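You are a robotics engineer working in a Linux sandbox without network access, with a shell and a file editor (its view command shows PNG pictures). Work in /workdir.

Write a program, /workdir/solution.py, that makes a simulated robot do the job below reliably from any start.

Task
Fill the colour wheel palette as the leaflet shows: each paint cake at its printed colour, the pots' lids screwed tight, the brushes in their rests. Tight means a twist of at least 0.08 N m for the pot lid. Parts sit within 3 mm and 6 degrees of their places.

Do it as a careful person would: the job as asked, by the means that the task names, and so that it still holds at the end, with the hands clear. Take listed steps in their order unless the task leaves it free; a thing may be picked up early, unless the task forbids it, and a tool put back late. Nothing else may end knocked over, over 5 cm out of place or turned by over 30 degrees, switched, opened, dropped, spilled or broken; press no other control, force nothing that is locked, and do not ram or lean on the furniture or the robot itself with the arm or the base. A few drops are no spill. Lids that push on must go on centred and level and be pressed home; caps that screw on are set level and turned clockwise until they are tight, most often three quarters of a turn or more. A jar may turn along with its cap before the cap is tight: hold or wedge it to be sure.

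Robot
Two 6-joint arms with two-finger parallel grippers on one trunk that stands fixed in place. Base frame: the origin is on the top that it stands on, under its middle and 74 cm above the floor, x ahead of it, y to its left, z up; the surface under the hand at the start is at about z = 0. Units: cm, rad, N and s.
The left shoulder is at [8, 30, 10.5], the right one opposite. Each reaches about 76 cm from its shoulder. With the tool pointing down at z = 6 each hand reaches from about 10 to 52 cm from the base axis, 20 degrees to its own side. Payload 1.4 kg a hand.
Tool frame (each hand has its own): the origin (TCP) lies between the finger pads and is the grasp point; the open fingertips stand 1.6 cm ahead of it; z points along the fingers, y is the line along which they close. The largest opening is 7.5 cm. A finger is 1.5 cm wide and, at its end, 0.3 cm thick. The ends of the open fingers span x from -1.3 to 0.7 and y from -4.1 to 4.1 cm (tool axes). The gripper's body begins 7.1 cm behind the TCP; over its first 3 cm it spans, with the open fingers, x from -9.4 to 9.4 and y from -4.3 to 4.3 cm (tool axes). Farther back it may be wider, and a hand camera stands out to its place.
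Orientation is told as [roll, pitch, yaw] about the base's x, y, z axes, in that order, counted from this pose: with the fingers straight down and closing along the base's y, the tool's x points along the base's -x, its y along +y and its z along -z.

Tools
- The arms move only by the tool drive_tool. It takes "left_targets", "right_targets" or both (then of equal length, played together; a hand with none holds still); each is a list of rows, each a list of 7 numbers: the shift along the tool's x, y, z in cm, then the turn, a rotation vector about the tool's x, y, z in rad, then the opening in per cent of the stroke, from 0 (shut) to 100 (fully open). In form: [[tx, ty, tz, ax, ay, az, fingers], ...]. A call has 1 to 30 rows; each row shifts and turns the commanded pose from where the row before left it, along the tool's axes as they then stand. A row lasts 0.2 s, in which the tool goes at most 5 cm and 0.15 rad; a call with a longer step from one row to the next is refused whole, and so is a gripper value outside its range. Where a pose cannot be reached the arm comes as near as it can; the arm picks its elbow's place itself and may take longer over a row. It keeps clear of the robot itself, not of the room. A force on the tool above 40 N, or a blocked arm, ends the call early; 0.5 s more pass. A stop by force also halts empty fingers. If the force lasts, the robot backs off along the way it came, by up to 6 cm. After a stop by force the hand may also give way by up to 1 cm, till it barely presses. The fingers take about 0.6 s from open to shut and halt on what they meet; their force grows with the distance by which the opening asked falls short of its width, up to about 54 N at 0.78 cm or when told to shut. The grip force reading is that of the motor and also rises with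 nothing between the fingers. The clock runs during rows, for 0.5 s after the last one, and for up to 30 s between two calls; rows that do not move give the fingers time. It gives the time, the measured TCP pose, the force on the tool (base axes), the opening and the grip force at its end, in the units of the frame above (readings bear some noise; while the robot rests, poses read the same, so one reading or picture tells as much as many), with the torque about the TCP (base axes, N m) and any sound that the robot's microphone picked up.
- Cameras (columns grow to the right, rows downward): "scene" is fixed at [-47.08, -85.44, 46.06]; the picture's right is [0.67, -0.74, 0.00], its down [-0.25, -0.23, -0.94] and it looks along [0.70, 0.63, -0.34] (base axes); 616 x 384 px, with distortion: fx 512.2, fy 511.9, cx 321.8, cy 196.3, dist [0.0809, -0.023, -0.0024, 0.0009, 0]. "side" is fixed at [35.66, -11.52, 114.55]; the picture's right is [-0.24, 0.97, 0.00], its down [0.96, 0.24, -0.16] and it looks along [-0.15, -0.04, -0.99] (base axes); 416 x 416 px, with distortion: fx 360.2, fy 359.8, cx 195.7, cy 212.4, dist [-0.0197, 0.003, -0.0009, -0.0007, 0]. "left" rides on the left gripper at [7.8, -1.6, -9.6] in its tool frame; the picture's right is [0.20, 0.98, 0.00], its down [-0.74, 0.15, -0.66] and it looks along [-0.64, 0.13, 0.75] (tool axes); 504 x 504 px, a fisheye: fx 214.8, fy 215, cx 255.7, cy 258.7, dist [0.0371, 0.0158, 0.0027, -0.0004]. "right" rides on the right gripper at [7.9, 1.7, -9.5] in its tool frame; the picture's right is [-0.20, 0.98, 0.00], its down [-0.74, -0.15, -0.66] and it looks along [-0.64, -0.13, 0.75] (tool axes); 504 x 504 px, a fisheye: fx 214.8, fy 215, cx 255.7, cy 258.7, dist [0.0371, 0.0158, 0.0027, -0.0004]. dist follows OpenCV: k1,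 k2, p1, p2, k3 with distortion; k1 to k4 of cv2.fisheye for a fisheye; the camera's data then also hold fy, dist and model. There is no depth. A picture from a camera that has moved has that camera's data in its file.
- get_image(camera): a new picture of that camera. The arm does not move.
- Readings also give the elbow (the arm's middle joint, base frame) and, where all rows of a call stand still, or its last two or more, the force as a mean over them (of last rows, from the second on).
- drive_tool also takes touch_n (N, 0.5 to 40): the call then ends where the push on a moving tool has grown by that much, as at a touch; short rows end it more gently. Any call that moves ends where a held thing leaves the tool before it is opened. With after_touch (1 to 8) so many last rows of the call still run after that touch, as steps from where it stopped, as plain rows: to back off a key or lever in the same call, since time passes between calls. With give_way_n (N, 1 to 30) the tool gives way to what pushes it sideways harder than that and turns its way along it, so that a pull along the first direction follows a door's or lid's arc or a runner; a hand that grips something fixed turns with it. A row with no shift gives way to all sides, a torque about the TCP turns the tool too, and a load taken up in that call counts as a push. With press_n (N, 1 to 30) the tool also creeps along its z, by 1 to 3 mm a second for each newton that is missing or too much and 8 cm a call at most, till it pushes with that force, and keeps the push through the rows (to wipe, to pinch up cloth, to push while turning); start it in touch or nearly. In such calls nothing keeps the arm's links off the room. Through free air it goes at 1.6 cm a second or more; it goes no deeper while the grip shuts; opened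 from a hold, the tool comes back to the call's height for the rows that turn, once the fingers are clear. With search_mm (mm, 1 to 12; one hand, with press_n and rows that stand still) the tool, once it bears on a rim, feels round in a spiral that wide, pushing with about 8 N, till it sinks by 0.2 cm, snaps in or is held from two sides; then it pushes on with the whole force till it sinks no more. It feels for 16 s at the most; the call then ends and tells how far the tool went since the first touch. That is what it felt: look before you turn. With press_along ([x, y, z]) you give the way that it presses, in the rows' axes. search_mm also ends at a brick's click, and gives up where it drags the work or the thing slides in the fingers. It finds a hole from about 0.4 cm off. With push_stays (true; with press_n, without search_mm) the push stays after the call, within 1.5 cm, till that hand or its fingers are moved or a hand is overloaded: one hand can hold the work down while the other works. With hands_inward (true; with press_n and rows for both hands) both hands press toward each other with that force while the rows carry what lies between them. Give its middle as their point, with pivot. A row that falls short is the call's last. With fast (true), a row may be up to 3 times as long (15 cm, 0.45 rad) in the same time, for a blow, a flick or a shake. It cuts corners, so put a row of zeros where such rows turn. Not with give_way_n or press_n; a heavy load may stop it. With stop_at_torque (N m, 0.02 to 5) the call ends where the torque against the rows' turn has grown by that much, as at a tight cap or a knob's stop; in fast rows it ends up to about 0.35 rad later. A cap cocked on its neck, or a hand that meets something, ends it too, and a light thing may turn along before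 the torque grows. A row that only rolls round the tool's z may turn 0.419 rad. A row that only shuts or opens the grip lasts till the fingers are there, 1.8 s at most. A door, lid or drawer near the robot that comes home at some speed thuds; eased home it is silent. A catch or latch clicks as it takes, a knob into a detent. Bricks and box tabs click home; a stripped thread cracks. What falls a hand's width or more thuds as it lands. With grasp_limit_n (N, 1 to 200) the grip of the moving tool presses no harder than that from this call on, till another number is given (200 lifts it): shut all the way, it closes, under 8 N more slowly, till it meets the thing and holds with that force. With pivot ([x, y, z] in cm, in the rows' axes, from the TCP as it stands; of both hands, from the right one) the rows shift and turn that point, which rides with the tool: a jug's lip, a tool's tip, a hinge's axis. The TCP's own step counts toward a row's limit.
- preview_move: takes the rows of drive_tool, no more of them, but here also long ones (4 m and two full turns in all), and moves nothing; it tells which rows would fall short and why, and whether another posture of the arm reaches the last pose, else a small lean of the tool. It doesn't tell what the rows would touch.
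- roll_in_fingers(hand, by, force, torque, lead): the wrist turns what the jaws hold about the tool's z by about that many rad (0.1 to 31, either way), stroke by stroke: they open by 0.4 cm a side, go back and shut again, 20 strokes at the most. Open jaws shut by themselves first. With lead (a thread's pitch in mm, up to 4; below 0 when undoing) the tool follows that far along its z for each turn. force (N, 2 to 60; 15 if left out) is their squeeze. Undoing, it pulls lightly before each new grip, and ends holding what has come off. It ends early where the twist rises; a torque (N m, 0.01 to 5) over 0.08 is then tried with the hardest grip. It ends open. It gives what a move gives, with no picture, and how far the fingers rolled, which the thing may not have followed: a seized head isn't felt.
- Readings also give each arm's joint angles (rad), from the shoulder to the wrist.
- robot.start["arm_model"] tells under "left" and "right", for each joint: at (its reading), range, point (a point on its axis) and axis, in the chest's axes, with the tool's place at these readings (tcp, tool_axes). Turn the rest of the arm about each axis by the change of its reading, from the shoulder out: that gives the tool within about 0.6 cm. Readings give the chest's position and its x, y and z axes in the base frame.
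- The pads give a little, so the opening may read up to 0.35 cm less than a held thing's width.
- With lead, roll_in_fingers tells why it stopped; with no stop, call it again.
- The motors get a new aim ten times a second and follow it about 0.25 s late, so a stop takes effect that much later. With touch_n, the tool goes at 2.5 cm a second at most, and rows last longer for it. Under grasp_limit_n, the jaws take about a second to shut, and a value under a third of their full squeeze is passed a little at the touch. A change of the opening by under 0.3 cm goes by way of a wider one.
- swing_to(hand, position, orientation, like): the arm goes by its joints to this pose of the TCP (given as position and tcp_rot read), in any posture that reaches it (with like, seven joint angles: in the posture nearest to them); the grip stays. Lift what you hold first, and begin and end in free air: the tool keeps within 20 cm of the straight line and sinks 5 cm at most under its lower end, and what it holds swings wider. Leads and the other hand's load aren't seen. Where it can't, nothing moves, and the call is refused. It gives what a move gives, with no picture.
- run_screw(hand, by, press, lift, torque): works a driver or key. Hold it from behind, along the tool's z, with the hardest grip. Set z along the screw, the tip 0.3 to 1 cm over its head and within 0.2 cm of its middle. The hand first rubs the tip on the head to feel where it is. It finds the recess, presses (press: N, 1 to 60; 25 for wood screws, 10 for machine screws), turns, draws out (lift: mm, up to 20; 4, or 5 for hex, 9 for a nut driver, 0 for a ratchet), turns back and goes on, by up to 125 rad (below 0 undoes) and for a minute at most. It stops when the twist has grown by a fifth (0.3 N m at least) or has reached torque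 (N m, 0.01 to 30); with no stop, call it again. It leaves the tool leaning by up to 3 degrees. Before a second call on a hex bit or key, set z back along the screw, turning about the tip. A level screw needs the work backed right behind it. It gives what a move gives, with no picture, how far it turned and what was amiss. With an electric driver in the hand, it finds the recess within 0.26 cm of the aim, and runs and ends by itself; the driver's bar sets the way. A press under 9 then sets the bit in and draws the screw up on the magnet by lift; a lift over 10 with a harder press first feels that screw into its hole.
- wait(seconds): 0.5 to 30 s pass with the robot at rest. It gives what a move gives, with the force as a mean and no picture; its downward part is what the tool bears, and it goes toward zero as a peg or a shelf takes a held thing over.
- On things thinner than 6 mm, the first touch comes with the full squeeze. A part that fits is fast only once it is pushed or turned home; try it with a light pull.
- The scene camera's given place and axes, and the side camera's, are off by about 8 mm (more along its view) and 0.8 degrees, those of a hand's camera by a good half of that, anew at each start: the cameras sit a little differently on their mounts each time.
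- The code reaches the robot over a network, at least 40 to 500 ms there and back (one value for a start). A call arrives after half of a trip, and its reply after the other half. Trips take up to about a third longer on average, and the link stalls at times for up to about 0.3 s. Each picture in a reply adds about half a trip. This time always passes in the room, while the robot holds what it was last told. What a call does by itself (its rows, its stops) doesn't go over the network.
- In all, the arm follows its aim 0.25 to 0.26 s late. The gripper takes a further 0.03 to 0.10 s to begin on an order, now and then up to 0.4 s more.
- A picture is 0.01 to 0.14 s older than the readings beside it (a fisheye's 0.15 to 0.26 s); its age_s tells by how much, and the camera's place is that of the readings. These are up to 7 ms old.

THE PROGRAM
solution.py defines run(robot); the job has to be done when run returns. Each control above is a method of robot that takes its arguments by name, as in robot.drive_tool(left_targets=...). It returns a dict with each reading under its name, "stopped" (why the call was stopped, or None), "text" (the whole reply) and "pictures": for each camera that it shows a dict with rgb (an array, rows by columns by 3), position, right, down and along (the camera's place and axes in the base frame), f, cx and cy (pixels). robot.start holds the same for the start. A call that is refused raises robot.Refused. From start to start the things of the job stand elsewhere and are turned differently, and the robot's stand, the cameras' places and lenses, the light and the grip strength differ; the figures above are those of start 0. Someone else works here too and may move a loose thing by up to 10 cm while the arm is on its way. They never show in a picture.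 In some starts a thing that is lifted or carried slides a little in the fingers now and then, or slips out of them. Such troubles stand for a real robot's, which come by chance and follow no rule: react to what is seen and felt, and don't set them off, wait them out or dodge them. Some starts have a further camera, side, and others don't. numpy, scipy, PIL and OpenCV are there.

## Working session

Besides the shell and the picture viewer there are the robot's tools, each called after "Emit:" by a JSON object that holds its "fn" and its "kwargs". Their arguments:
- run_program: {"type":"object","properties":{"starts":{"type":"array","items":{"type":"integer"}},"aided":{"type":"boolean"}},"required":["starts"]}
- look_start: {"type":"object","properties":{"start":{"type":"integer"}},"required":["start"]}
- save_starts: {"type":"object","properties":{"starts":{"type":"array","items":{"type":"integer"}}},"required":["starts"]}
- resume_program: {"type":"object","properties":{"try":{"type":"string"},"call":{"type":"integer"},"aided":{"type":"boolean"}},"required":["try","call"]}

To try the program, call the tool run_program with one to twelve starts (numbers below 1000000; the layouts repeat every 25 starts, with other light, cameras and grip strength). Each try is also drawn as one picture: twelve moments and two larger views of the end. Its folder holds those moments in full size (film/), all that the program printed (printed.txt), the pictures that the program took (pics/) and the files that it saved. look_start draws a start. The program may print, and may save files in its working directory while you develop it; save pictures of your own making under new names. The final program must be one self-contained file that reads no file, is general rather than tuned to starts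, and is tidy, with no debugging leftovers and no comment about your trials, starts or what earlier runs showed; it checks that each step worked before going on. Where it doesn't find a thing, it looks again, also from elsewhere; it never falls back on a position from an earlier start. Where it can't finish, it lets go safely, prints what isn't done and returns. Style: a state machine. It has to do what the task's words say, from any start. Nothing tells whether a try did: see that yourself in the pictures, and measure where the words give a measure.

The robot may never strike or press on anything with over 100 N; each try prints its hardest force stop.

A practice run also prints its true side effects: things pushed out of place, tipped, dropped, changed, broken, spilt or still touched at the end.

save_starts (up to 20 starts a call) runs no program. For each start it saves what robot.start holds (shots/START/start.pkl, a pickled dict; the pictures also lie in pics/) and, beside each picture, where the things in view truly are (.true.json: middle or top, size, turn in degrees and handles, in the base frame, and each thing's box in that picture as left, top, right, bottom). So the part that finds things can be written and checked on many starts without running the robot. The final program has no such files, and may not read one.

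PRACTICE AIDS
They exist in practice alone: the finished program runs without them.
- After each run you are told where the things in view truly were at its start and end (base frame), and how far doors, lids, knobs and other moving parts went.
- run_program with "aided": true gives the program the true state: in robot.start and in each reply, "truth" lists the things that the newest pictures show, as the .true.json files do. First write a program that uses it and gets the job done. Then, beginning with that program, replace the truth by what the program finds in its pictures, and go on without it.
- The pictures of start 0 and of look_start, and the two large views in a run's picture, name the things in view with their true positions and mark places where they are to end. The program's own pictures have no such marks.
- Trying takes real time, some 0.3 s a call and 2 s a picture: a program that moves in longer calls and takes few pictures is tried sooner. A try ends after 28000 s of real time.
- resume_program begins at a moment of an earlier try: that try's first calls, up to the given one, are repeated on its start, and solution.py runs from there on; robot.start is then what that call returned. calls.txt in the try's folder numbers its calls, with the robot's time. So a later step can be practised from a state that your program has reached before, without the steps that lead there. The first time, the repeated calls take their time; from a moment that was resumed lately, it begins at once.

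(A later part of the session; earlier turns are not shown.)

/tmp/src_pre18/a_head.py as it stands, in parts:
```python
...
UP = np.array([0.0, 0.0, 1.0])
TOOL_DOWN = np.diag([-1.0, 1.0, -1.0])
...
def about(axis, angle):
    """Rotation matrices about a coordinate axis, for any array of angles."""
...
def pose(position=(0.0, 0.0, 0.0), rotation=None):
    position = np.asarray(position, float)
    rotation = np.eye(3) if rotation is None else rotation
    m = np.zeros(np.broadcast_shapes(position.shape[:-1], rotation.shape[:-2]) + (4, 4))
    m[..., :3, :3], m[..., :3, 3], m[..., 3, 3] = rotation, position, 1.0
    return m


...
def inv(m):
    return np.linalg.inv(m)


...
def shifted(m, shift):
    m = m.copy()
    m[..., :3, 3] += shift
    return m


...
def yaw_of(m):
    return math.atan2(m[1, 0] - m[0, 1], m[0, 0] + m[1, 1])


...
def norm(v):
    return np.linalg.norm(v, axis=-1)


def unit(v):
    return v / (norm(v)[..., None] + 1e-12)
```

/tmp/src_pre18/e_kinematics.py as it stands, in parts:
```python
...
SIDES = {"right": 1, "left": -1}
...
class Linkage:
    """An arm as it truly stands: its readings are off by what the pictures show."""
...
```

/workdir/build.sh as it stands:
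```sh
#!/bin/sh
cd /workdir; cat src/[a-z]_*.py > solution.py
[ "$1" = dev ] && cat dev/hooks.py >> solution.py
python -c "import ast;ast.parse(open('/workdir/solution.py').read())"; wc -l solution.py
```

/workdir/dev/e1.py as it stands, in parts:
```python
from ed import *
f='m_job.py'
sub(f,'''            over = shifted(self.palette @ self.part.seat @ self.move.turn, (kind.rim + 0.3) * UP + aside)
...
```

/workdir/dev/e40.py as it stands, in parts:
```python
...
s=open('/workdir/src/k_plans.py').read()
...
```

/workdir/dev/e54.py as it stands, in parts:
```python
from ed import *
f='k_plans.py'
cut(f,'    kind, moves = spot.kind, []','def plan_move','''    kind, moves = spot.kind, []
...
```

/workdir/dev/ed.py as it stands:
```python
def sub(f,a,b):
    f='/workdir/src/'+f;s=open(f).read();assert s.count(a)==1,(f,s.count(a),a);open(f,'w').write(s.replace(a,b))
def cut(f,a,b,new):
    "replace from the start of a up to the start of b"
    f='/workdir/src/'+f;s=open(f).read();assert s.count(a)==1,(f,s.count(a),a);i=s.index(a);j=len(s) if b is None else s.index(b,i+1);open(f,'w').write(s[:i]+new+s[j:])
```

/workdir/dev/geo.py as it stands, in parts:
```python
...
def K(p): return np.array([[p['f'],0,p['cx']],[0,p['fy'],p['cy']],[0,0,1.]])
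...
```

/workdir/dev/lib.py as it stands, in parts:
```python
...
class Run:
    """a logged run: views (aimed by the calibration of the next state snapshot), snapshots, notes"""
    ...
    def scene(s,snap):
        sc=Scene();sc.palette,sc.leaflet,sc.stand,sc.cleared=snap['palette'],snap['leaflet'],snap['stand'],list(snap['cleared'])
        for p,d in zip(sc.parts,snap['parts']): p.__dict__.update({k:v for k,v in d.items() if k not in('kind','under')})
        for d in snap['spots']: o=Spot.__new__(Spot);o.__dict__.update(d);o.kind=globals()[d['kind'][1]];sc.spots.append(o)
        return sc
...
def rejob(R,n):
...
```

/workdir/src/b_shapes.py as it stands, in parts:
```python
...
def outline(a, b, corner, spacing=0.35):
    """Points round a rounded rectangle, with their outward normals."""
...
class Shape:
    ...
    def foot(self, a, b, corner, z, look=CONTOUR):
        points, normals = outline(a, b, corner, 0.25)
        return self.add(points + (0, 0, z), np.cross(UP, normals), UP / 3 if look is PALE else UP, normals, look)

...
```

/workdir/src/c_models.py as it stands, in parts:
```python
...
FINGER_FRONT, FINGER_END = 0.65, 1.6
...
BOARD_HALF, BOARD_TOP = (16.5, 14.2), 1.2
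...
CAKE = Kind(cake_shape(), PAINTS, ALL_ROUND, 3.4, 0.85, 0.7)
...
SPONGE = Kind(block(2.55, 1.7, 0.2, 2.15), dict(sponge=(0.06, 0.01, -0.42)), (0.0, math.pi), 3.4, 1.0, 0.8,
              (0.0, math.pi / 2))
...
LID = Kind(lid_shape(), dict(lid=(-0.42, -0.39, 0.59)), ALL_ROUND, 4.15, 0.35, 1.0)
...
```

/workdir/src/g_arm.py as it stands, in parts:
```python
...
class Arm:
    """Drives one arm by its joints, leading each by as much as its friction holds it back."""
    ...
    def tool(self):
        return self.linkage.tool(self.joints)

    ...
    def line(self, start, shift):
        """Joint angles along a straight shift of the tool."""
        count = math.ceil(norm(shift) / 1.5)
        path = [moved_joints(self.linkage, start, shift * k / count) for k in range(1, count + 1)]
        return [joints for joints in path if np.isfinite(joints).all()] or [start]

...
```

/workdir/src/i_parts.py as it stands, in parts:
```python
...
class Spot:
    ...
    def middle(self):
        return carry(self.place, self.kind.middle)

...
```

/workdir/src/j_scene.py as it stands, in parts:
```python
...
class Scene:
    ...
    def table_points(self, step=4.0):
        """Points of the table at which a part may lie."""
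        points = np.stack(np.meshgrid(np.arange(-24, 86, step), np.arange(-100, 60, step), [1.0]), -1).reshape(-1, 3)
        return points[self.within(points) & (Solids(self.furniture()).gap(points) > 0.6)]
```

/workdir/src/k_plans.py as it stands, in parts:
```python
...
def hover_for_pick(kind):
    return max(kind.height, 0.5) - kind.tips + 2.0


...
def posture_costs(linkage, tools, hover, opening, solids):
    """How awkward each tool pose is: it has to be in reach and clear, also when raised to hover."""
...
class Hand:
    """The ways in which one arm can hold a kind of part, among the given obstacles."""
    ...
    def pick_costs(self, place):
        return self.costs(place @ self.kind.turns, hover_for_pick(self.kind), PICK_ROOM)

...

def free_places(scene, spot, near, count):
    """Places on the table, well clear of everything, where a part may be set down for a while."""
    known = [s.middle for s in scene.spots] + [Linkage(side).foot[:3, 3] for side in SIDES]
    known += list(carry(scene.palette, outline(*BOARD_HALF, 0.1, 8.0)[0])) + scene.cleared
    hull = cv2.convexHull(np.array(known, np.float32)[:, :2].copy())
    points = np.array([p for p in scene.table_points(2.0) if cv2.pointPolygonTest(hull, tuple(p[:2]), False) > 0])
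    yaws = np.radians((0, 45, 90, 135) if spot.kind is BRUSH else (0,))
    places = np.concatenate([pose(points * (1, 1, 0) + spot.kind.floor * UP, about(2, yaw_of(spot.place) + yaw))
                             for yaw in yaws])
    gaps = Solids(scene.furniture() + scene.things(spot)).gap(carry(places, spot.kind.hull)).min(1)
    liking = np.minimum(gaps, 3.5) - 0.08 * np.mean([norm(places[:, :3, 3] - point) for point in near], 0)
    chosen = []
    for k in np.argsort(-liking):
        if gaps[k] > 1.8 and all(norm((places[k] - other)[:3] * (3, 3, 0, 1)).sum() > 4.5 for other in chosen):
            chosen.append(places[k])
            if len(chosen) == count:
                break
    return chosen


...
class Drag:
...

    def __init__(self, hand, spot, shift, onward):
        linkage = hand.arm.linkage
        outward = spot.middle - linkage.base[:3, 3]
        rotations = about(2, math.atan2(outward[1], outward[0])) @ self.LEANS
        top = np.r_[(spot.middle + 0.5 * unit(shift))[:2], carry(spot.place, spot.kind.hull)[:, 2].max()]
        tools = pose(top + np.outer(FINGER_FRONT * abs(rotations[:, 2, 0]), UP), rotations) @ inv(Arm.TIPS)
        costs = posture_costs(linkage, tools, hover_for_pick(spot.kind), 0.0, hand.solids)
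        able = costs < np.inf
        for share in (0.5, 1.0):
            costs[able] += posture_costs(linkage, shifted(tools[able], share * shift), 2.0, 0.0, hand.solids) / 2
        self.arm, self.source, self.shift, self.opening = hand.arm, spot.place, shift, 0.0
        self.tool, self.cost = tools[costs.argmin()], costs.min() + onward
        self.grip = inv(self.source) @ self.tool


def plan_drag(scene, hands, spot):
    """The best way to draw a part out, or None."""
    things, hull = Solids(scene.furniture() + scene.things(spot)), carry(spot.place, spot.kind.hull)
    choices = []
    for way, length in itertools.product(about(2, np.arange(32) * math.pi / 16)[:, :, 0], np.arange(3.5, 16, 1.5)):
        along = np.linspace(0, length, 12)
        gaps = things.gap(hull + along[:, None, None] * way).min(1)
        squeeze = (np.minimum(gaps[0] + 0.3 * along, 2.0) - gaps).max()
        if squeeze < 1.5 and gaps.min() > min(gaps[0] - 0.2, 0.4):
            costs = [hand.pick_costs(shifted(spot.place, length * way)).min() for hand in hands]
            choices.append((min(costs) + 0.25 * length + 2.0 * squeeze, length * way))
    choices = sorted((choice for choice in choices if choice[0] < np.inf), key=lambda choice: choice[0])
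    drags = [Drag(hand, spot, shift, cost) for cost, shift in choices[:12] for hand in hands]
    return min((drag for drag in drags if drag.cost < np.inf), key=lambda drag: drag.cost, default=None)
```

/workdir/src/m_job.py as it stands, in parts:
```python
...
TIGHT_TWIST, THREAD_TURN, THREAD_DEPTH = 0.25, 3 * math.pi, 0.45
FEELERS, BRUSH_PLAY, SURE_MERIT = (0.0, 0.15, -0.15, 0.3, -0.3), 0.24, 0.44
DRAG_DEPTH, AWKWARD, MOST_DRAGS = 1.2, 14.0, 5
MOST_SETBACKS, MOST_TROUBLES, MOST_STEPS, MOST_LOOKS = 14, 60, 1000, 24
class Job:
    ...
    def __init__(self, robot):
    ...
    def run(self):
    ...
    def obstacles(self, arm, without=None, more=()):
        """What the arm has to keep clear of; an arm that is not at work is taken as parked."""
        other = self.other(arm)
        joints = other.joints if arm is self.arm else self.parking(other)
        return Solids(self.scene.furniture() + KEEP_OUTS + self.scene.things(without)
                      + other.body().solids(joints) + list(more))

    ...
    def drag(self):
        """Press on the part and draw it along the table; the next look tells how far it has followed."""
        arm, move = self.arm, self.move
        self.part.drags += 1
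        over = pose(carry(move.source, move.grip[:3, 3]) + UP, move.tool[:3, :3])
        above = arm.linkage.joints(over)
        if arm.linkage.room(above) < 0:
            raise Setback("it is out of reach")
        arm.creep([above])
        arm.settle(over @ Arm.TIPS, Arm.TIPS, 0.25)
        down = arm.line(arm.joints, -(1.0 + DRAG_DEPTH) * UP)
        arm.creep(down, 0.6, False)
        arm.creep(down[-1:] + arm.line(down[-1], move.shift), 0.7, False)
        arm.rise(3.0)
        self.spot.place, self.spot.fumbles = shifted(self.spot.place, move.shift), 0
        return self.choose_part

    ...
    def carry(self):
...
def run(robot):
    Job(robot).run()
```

View /workdir/v/a.png

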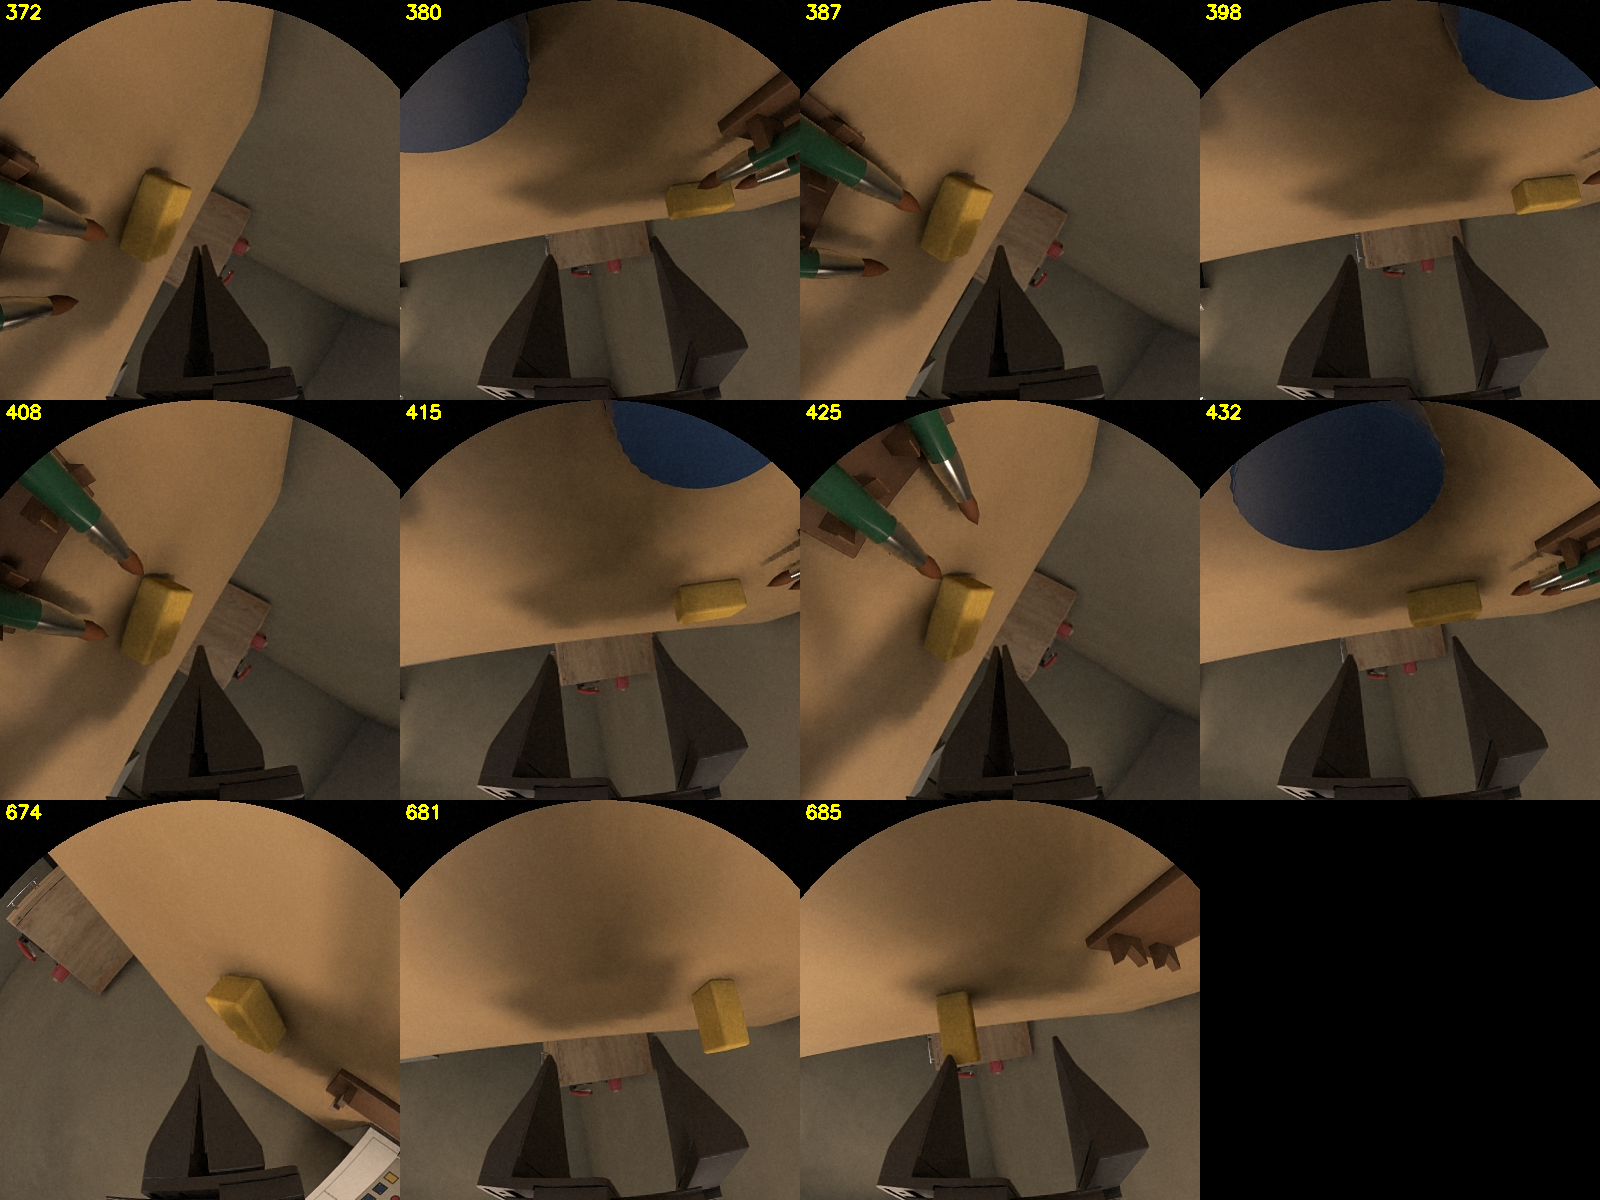

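```bash
cd /workdir; sed -n '/^class Body/,/^def /p' src/f_paths.py; grep -n "FINGER_" src/a_head.py src/e_kinematics.py | head; cd dev; cat > t79.py <<'E'
from lib import *
R=Run('020_start177');job=rejob(R,369);sc=job.scene
spot=next(s for s in sc.spots if s.kind is SPONGE);arm=job.arms['right'];print(spot.place[:3,3],math.degrees(yaw_of(spot.place)))
so=job.obstacles(arm,spot);K=arm.linkage
out=spot.middle-K.base[:3,3];h0=math.atan2(out[1],out[0])
for short in (0,.6,1.2):
  for z in (.8,1.2):
    res=[]
    for tilt in (50,56,62,68,74):
        best=(np.inf,)
        for hd in range(-60,61,15):
            for roll in (0,-15,15,180):
                Rm=about(2,h0+math.radians(hd))@about(1,-math.radians(tilt))@about(2,math.radians(roll))@TOOL_DOWN
                ax=unit(Rm[:,2]*(1,1,0))
                T=pose(spot.middle*(1,1,0)-short*ax+(z+FINGER_FRONT*abs(Rm[2,0])+3.75*abs(Rm[2,1]))*UP,Rm)@inv(Arm.TIPS)
                c=posture_costs(K,T[None],3.0,7.0,so)[0]
                if c<best[0]: best=(round(c,1),hd,roll)
        res.append((tilt,best))
    print(short,z,res)
E
python t79.py
```

```text
class Body:
    """An arm as balls (x, y, z, radius) that ride on its links, with what it holds."""

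    UPPER = np.array([(0, 0, z, radius) for z, radius in ((13, 4.3), (17.5, 4.5), (22, 5.2), (26.4, 5.8))])
    FORE = np.array([(0.245 * z - 6.2, 0, z, 5.0) for z in (1.5, 6, 11, 16, 21, 25.2)])
    WRIST = np.array([(-5.0, 0, 7.3, 4.0), (-7.5, 0, 7.3, 4.0), (0, 0, 4.0, 4.0)])
    RAIL = [(x, y, -7.4, 2.3) for x in (-7.6, -4.4, -1.0) for y in (-2.6, 0.0, 2.6)]
    BARREL = [(-4.4, 0, z, 3.7) for z in (-10.5, -13.5, -16.7)]

    def __init__(self, linkage, opening, load=None):
        self.linkage = linkage
        aside = linkage.lens[1, 3]
        camera = [(8.4, aside * 1.05, -10.3, 1.9), (5.0, aside * 0.8, -11.0, 1.3), (1.8, aside * 0.5, -11.4, 1.5)]
        held = np.zeros((0, 4)) if load is None else np.c_[load, np.zeros(len(load))]
        self.groups = (self.UPPER, self.FORE, self.WRIST,
                       np.concatenate([self.RAIL, self.BARREL, camera, finger_balls(opening), held]))
        self.radii = np.concatenate([group[:, 3] for group in self.groups])

    def centres(self, joints):
        frames = self.linkage.frames(joints)
        return np.concatenate([carry(f, group[:, :3]) for f, group in zip(frames, self.groups)], -2)

    def solids(self, joints):
        """The arm as a few upright cans, for the other arm to keep clear of."""
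        big = self.radii > 1.0
        return [(pose(centre), radius, radius, radius, -radius, radius)
                for centre, radius in zip(self.centres(joints)[big], self.radii[big])]

    def gaps(self, joints, solids):
        """Each ball's gap to the solids, the table and the arm's own upper link."""
        centres = self.centres(joints)
        gaps = np.minimum(solids.gap(centres, 10.0), centres[..., 2])
        hand = len(self.UPPER) + len(self.FORE) + len(self.WRIST)
        local = carry(inv(self.linkage.frames(joints)[0]), centres[..., hand:, :])
        from_shoulder = norm(local) - 5.8
        local[..., 2] -= np.clip(local[..., 2], 0.0, UPPER_ARM)
        gaps[..., hand:] = np.minimum(gaps[..., hand:], np.minimum(norm(local) - 4.4, from_shoulder))
        return gaps - self.radii

    def clearance(self, joints, solids):
        return self.gaps(joints, solids).min(-1)


JOINT_MARGIN = 0.05


def moved_joints(linkage, joints, shift):
[ 80.094 -37.541   0.   ] 65.71612839767197
0 0.8 [(50, (inf,)), (56, (inf,)), (62, (inf,)), (68, (inf,)), (74, (inf,))]
0 1.2 [(50, (inf,)), (56, (inf,)), (62, (inf,)), (68, (inf,)), (74, (inf,))]
0.6 0.8 [(50, (inf,)), (56, (inf,)), (62, (inf,)), (68, (inf,)), (74, (inf,))]
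0.6 1.2 [(50, (inf,)), (56, (inf,)), (62, (inf,)), (68, (inf,)), (74, (inf,))]
1.2 0.8 [(50, (inf,)), (56, (inf,)), (62, (inf,)), (68, (inf,)), (74, (inf,))]
1.2 1.2 [(50, (inf,)), (56, (inf,)), (62, (inf,)), (68, (inf,)), (74, (inf,))]
```

```bash
cd /workdir; for r in runs/01[6-9]* runs/020*; do grep -E -A7 "   drag " $r/trace.txt | grep -E "   drag |plan|!!" | sed "s|^|${r: -3} |" | cut -c1-170; done | grep -v "^177" | head -60
```

```text
152 404 712    drag sponge right 9.5 [-9.146 -6.111  0.   ] [ 0.923 -0.088 -0.375] [ 80.51  -37.224   1.075]
152 407 721    !! Setback('it is no longer where it was seen') 
152 408 724    !! Setback('no hand can take it to its place') 
161 623 1064    drag lid right -2.5 [-6.652 -4.445  0.   ] [ 0.89  -0.032 -0.454] [ 77.057 -32.64    0.75 ]
161 630 1083    plan lid right final False cost 8.6 pitch 45 [ 70.027 -36.592   0.75 ] 
165 78 158    drag red right 2.6 [-0.  -3.5  0. ] [ 0.323  0.381 -0.866] [  4.07  -41.683   0.9  ]
165 85 180    plan red right final True cost 2.7 pitch -10 [  4.226 -45.009   0.9  ] 
186 642 924    drag lid right -3.6 [-4.596 -4.596  0.   ] [ 0.89  -0.032 -0.454] [ 76.61  -32.666   0.75 ]
186 649 941    plan lid right final False cost 10.4 pitch 50 [ 71.979 -36.911   0.75 ] 
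```

```bash
cd /workdir/dev; python - <<'E'
from ed import *
f='k_plans.py'
sub(f,'''def free_places(scene, spot, near, count):
    """Places on the table, well clear of everything, where a part may be set down for a while."""
    known = [s.middle for s in scene.spots] + [Linkage(side).foot[:3, 3] for side in SIDES]
    known += list(carry(scene.palette, outline(*BOARD_HALF, 0.1, 8.0)[0])) + scene.cleared
    hull = cv2.convexHull(np.array(known, np.float32)[:, :2].copy())
    points = np.array([p for p in scene.table_points(2.0) if cv2.pointPolygonTest(hull, tuple(p[:2]), False) > 0])
''','''def overhangs(scene, points):
    """How far points lie outside the area in which things have stood, and so may lie beyond the table's edge."""
    known = [s.middle for s in scene.spots] + [Linkage(side).foot[:3, 3] for side in SIDES]
    known += list(carry(scene.palette, outline(*BOARD_HALF, 0.1, 8.0)[0])) + scene.cleared
    hull = cv2.convexHull(np.array(known, np.float32)[:, :2].copy())
    return np.array([-cv2.pointPolygonTest(hull, tuple(point[:2]), True) for point in points])


def free_places(scene, spot, near, count):
    """Places on the table, well clear of everything, where a part may be set down for a while."""
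    points = scene.table_points(2.0)
    points = points[overhangs(scene, points) < 0]
''')
cut(f,'''    def __init__(self, hand, spot, shift, onward):''','''def plan_drag''','''    def __init__(self, hand, spot, shift, onward):
        linkage, way = hand.arm.linkage, unit(shift)
        outward = unit((spot.middle - linkage.base[:3, 3]) * (1, 1, 0))
        rotations = about(2, math.atan2(outward[1], outward[0])) @ self.LEANS
        top = np.r_[spot.middle[:2], carry(spot.place, spot.kind.hull)[:, 2].max()]
        offsets = [0.4 * way, -0.5 * way, 0.4 * way - 0.7 * outward]
        if spot.kind is SPONGE:
            offsets = [-way, -way - 0.7 * outward, -0.7 * outward, -1.2 * outward]
        for rank, offset in enumerate(offsets):
            # A sponge clings to the table as much as to the fingers, so it follows only half of a stroke.
            self.stroke = way * (3.4 - 1.6 * offset @ way) if spot.kind is SPONGE else shift
            tips = top + offset + np.outer(FINGER_FRONT * abs(rotations[:, 2, 0]), UP)
            tools = pose(tips, rotations) @ inv(Arm.TIPS)
            costs = posture_costs(linkage, tools, hover_for_pick(spot.kind), 0.0, hand.solids)
            able = costs < np.inf
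            for share in (0.5, 1.0):
                onward_tools = shifted(tools[able], share * self.stroke)
                costs[able] += posture_costs(linkage, onward_tools, 2.0, 0.0, hand.solids) / 2
            self.tool, self.cost = tools[costs.argmin()], costs.min() + onward + 0.5 * rank
            if self.cost < np.inf:
                break
        self.arm, self.source, self.opening = hand.arm, spot.place, 0.0
        self.grip, self.shift = inv(self.source) @ self.tool, self.stroke / (2 if spot.kind is SPONGE else 1)


''')
sub(f,'''            choices.append((min(costs) + 0.25 * length + 2.0 * squeeze, length * way))
''','''            outside = max(overhangs(scene, [spot.middle + length * way])[0], 0.0)
            choices.append((min(costs) + 0.25 * length + 2.0 * squeeze + 1.5 * outside, length * way))
''')
f='m_job.py'
sub(f,"arm.line(down[-1], move.shift)","arm.line(down[-1], move.stroke)")
sub(f,"MOST_DRAGS = 1.2, 14.0, 5","MOST_DRAGS = 1.2, 14.0, 12")
sub(f,"0.24, 0.44","0.22, 0.44")
sub(f,'''        self.part.drags += 1
''','''        self.part.drags += 1 if self.spot.kind is SPONGE else 2
''')
E
cat ed.py; grep -n "def plan_drag" -B3 -A18 ../src/k_plans.py; cat > t80.py <<'E'
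from lib import *
for run,n in(('020_start177',364),('020_start177',369),('019_start152',404),('020_start186',642),('019_start165',78)):
    R=Run(run);job=rejob(R,n);sc=job.scene
    kind={'177':SPONGE,'152':SPONGE,'186':LID,'165':CAKE}[run[-3:]]
    spot=max((s for s in sc.spots if s.kind is kind),key=lambda s:s.middle[0] if kind is not CAKE else -norm(s.middle-(4,-41.7,1)));print(run,spot.place[:3,3])
    for k in range(9):
        t=time.time();hands=[Hand(arm,spot.kind,job.obstacles(arm,spot)) for arm in job.arms.values()]
        if k and min(h.pick_costs(spot.place).min() for h in hands)<7: print('  pick',min(h.pick_costs(spot.place).min() for h in hands));break
        d=plan_drag(sc,hands,spot)
        if d is None: print('  none');break
        print('  ',round(d.cost,1),d.stroke,(d.tool@Arm.TIPS)[:3,3]-spot.middle,d.tool[:3,2],round(time.time()-t,1));spot.place=shifted(spot.place,d.shift)
E
python t80.py
```

```text
def sub(f,a,b):
    f='/workdir/src/'+f;s=open(f).read();assert s.count(a)==1,(f,s.count(a),a);open(f,'w').write(s.replace(a,b))
def cut(f,a,b,new):
    "replace from the start of a up to the start of b"
    f='/workdir/src/'+f;s=open(f).read();assert s.count(a)==1,(f,s.count(a),a);i=s.index(a);j=len(s) if b is None else s.index(b,i+1);open(f,'w').write(s[:i]+new+s[j:])
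198-        self.grip, self.shift = inv(self.source) @ self.tool, self.stroke / (2 if spot.kind is SPONGE else 1)
199-
200-
201:def plan_drag(scene, hands, spot):
202-    """The best way to draw a part out, or None."""
203-    things, hull = Solids(scene.furniture() + scene.things(spot)), carry(spot.place, spot.kind.hull)
204-    choices = []
205-    for way, length in itertools.product(about(2, np.arange(32) * math.pi / 16)[:, :, 0], np.arange(3.5, 16, 1.5)):
206-        along = np.linspace(0, length, 12)
207-        gaps = things.gap(hull + along[:, None, None] * way).min(1)
208-        squeeze = (np.minimum(gaps[0] + 0.3 * along, 2.0) - gaps).max()
209-        if squeeze < 1.5 and gaps.min() > min(gaps[0] - 0.2, 0.4):
210-            costs = [hand.pick_costs(shifted(spot.place, length * way)).min() for hand in hands]
211-            outside = max(overhangs(scene, [spot.middle + length * way])[0], 0.0)
212-            choices.append((min(costs) + 0.25 * length + 2.0 * squeeze + 1.5 * outside, length * way))
213-    choices = sorted((choice for choice in choices if choice[0] < np.inf), key=lambda choice: choice[0])
214-    drags = [Drag(hand, spot, shift, cost) for cost, shift in choices[:12] for hand in hands]
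215-    return min((drag for drag in drags if drag.cost < np.inf), key=lambda drag: drag.cost, default=None)
020_start177 [ 80.446 -37.477   0.   ]
   10.9 [-4.157 -2.778  0.   ] [0.831 0.556 1.376] [ 0.923 -0.093 -0.375] 1.8
   7.8 [-4.157 -2.778  0.   ] [0.831 0.556 1.376] [ 0.92  -0.113 -0.375] 2.0
   5.9 [-4.157 -2.778  0.   ] [0.831 0.556 1.365] [ 0.882 -0.128 -0.454] 2.1
   4.7 [-4.619 -1.913  0.   ] [0.924 0.383 1.365] [ 0.878 -0.15  -0.454] 2.2
  pick 3.588425848742404
020_start177 [ 80.094 -37.541   0.   ]
   10.4 [-4.157 -2.778  0.   ] [0.831 0.556 1.376] [ 0.922 -0.094 -0.375] 1.8
   7.5 [-4.157 -2.778  0.   ] [0.831 0.556 1.365] [ 0.884 -0.11  -0.454] 1.9
   6.2 [-4.157 -2.778  0.   ] [0.831 0.556 1.365] [ 0.881 -0.13  -0.454] 2.1
   4.5 [-4.619 -1.913  0.   ] [0.924 0.383 1.365] [ 0.878 -0.151 -0.454] 2.2
  pick 3.1919556837700904
019_start152 [ 80.51  -37.224   0.   ]
   11.5 [-4.157 -2.778  0.   ] [0.831 0.556 1.376] [ 0.923 -0.088 -0.375] 1.8
   8.4 [-4.157 -2.778  0.   ] [0.831 0.556 1.376] [ 0.921 -0.108 -0.375] 1.8
   6.8 [-4.157 -2.778  0.   ] [0.831 0.556 1.365] [ 0.882 -0.124 -0.454] 1.9
   4.6 [-4.619 -1.913  0.   ] [0.924 0.383 1.365] [ 0.879 -0.145 -0.454] 2.1
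  pick 3.634103844513965
020_start186 [ 76.61  -32.666   0.   ]
   -2.9 [-6.652 -4.445  0.   ] [-0.333 -0.222  1.04 ] [ 0.89  -0.032 -0.454] 1.7
  pick 2.0927239139921694
019_start165 [  4.07  -41.683   0.   ]
   2.9 [-0.  -3.5  0. ] [ 0.    -0.4    1.062] [ 0.089  0.492 -0.866] 4.8
  pick 0.4599531411080126
```

```bash
cd /workdir; ./build.sh dev; cd dev; timeout 400 python mock.py 2 2>&1 | tail -5
```

```text
2794 solution.py
2 cpu 62 sim 1355 calls 575 pics 196 not done: brush | 
```

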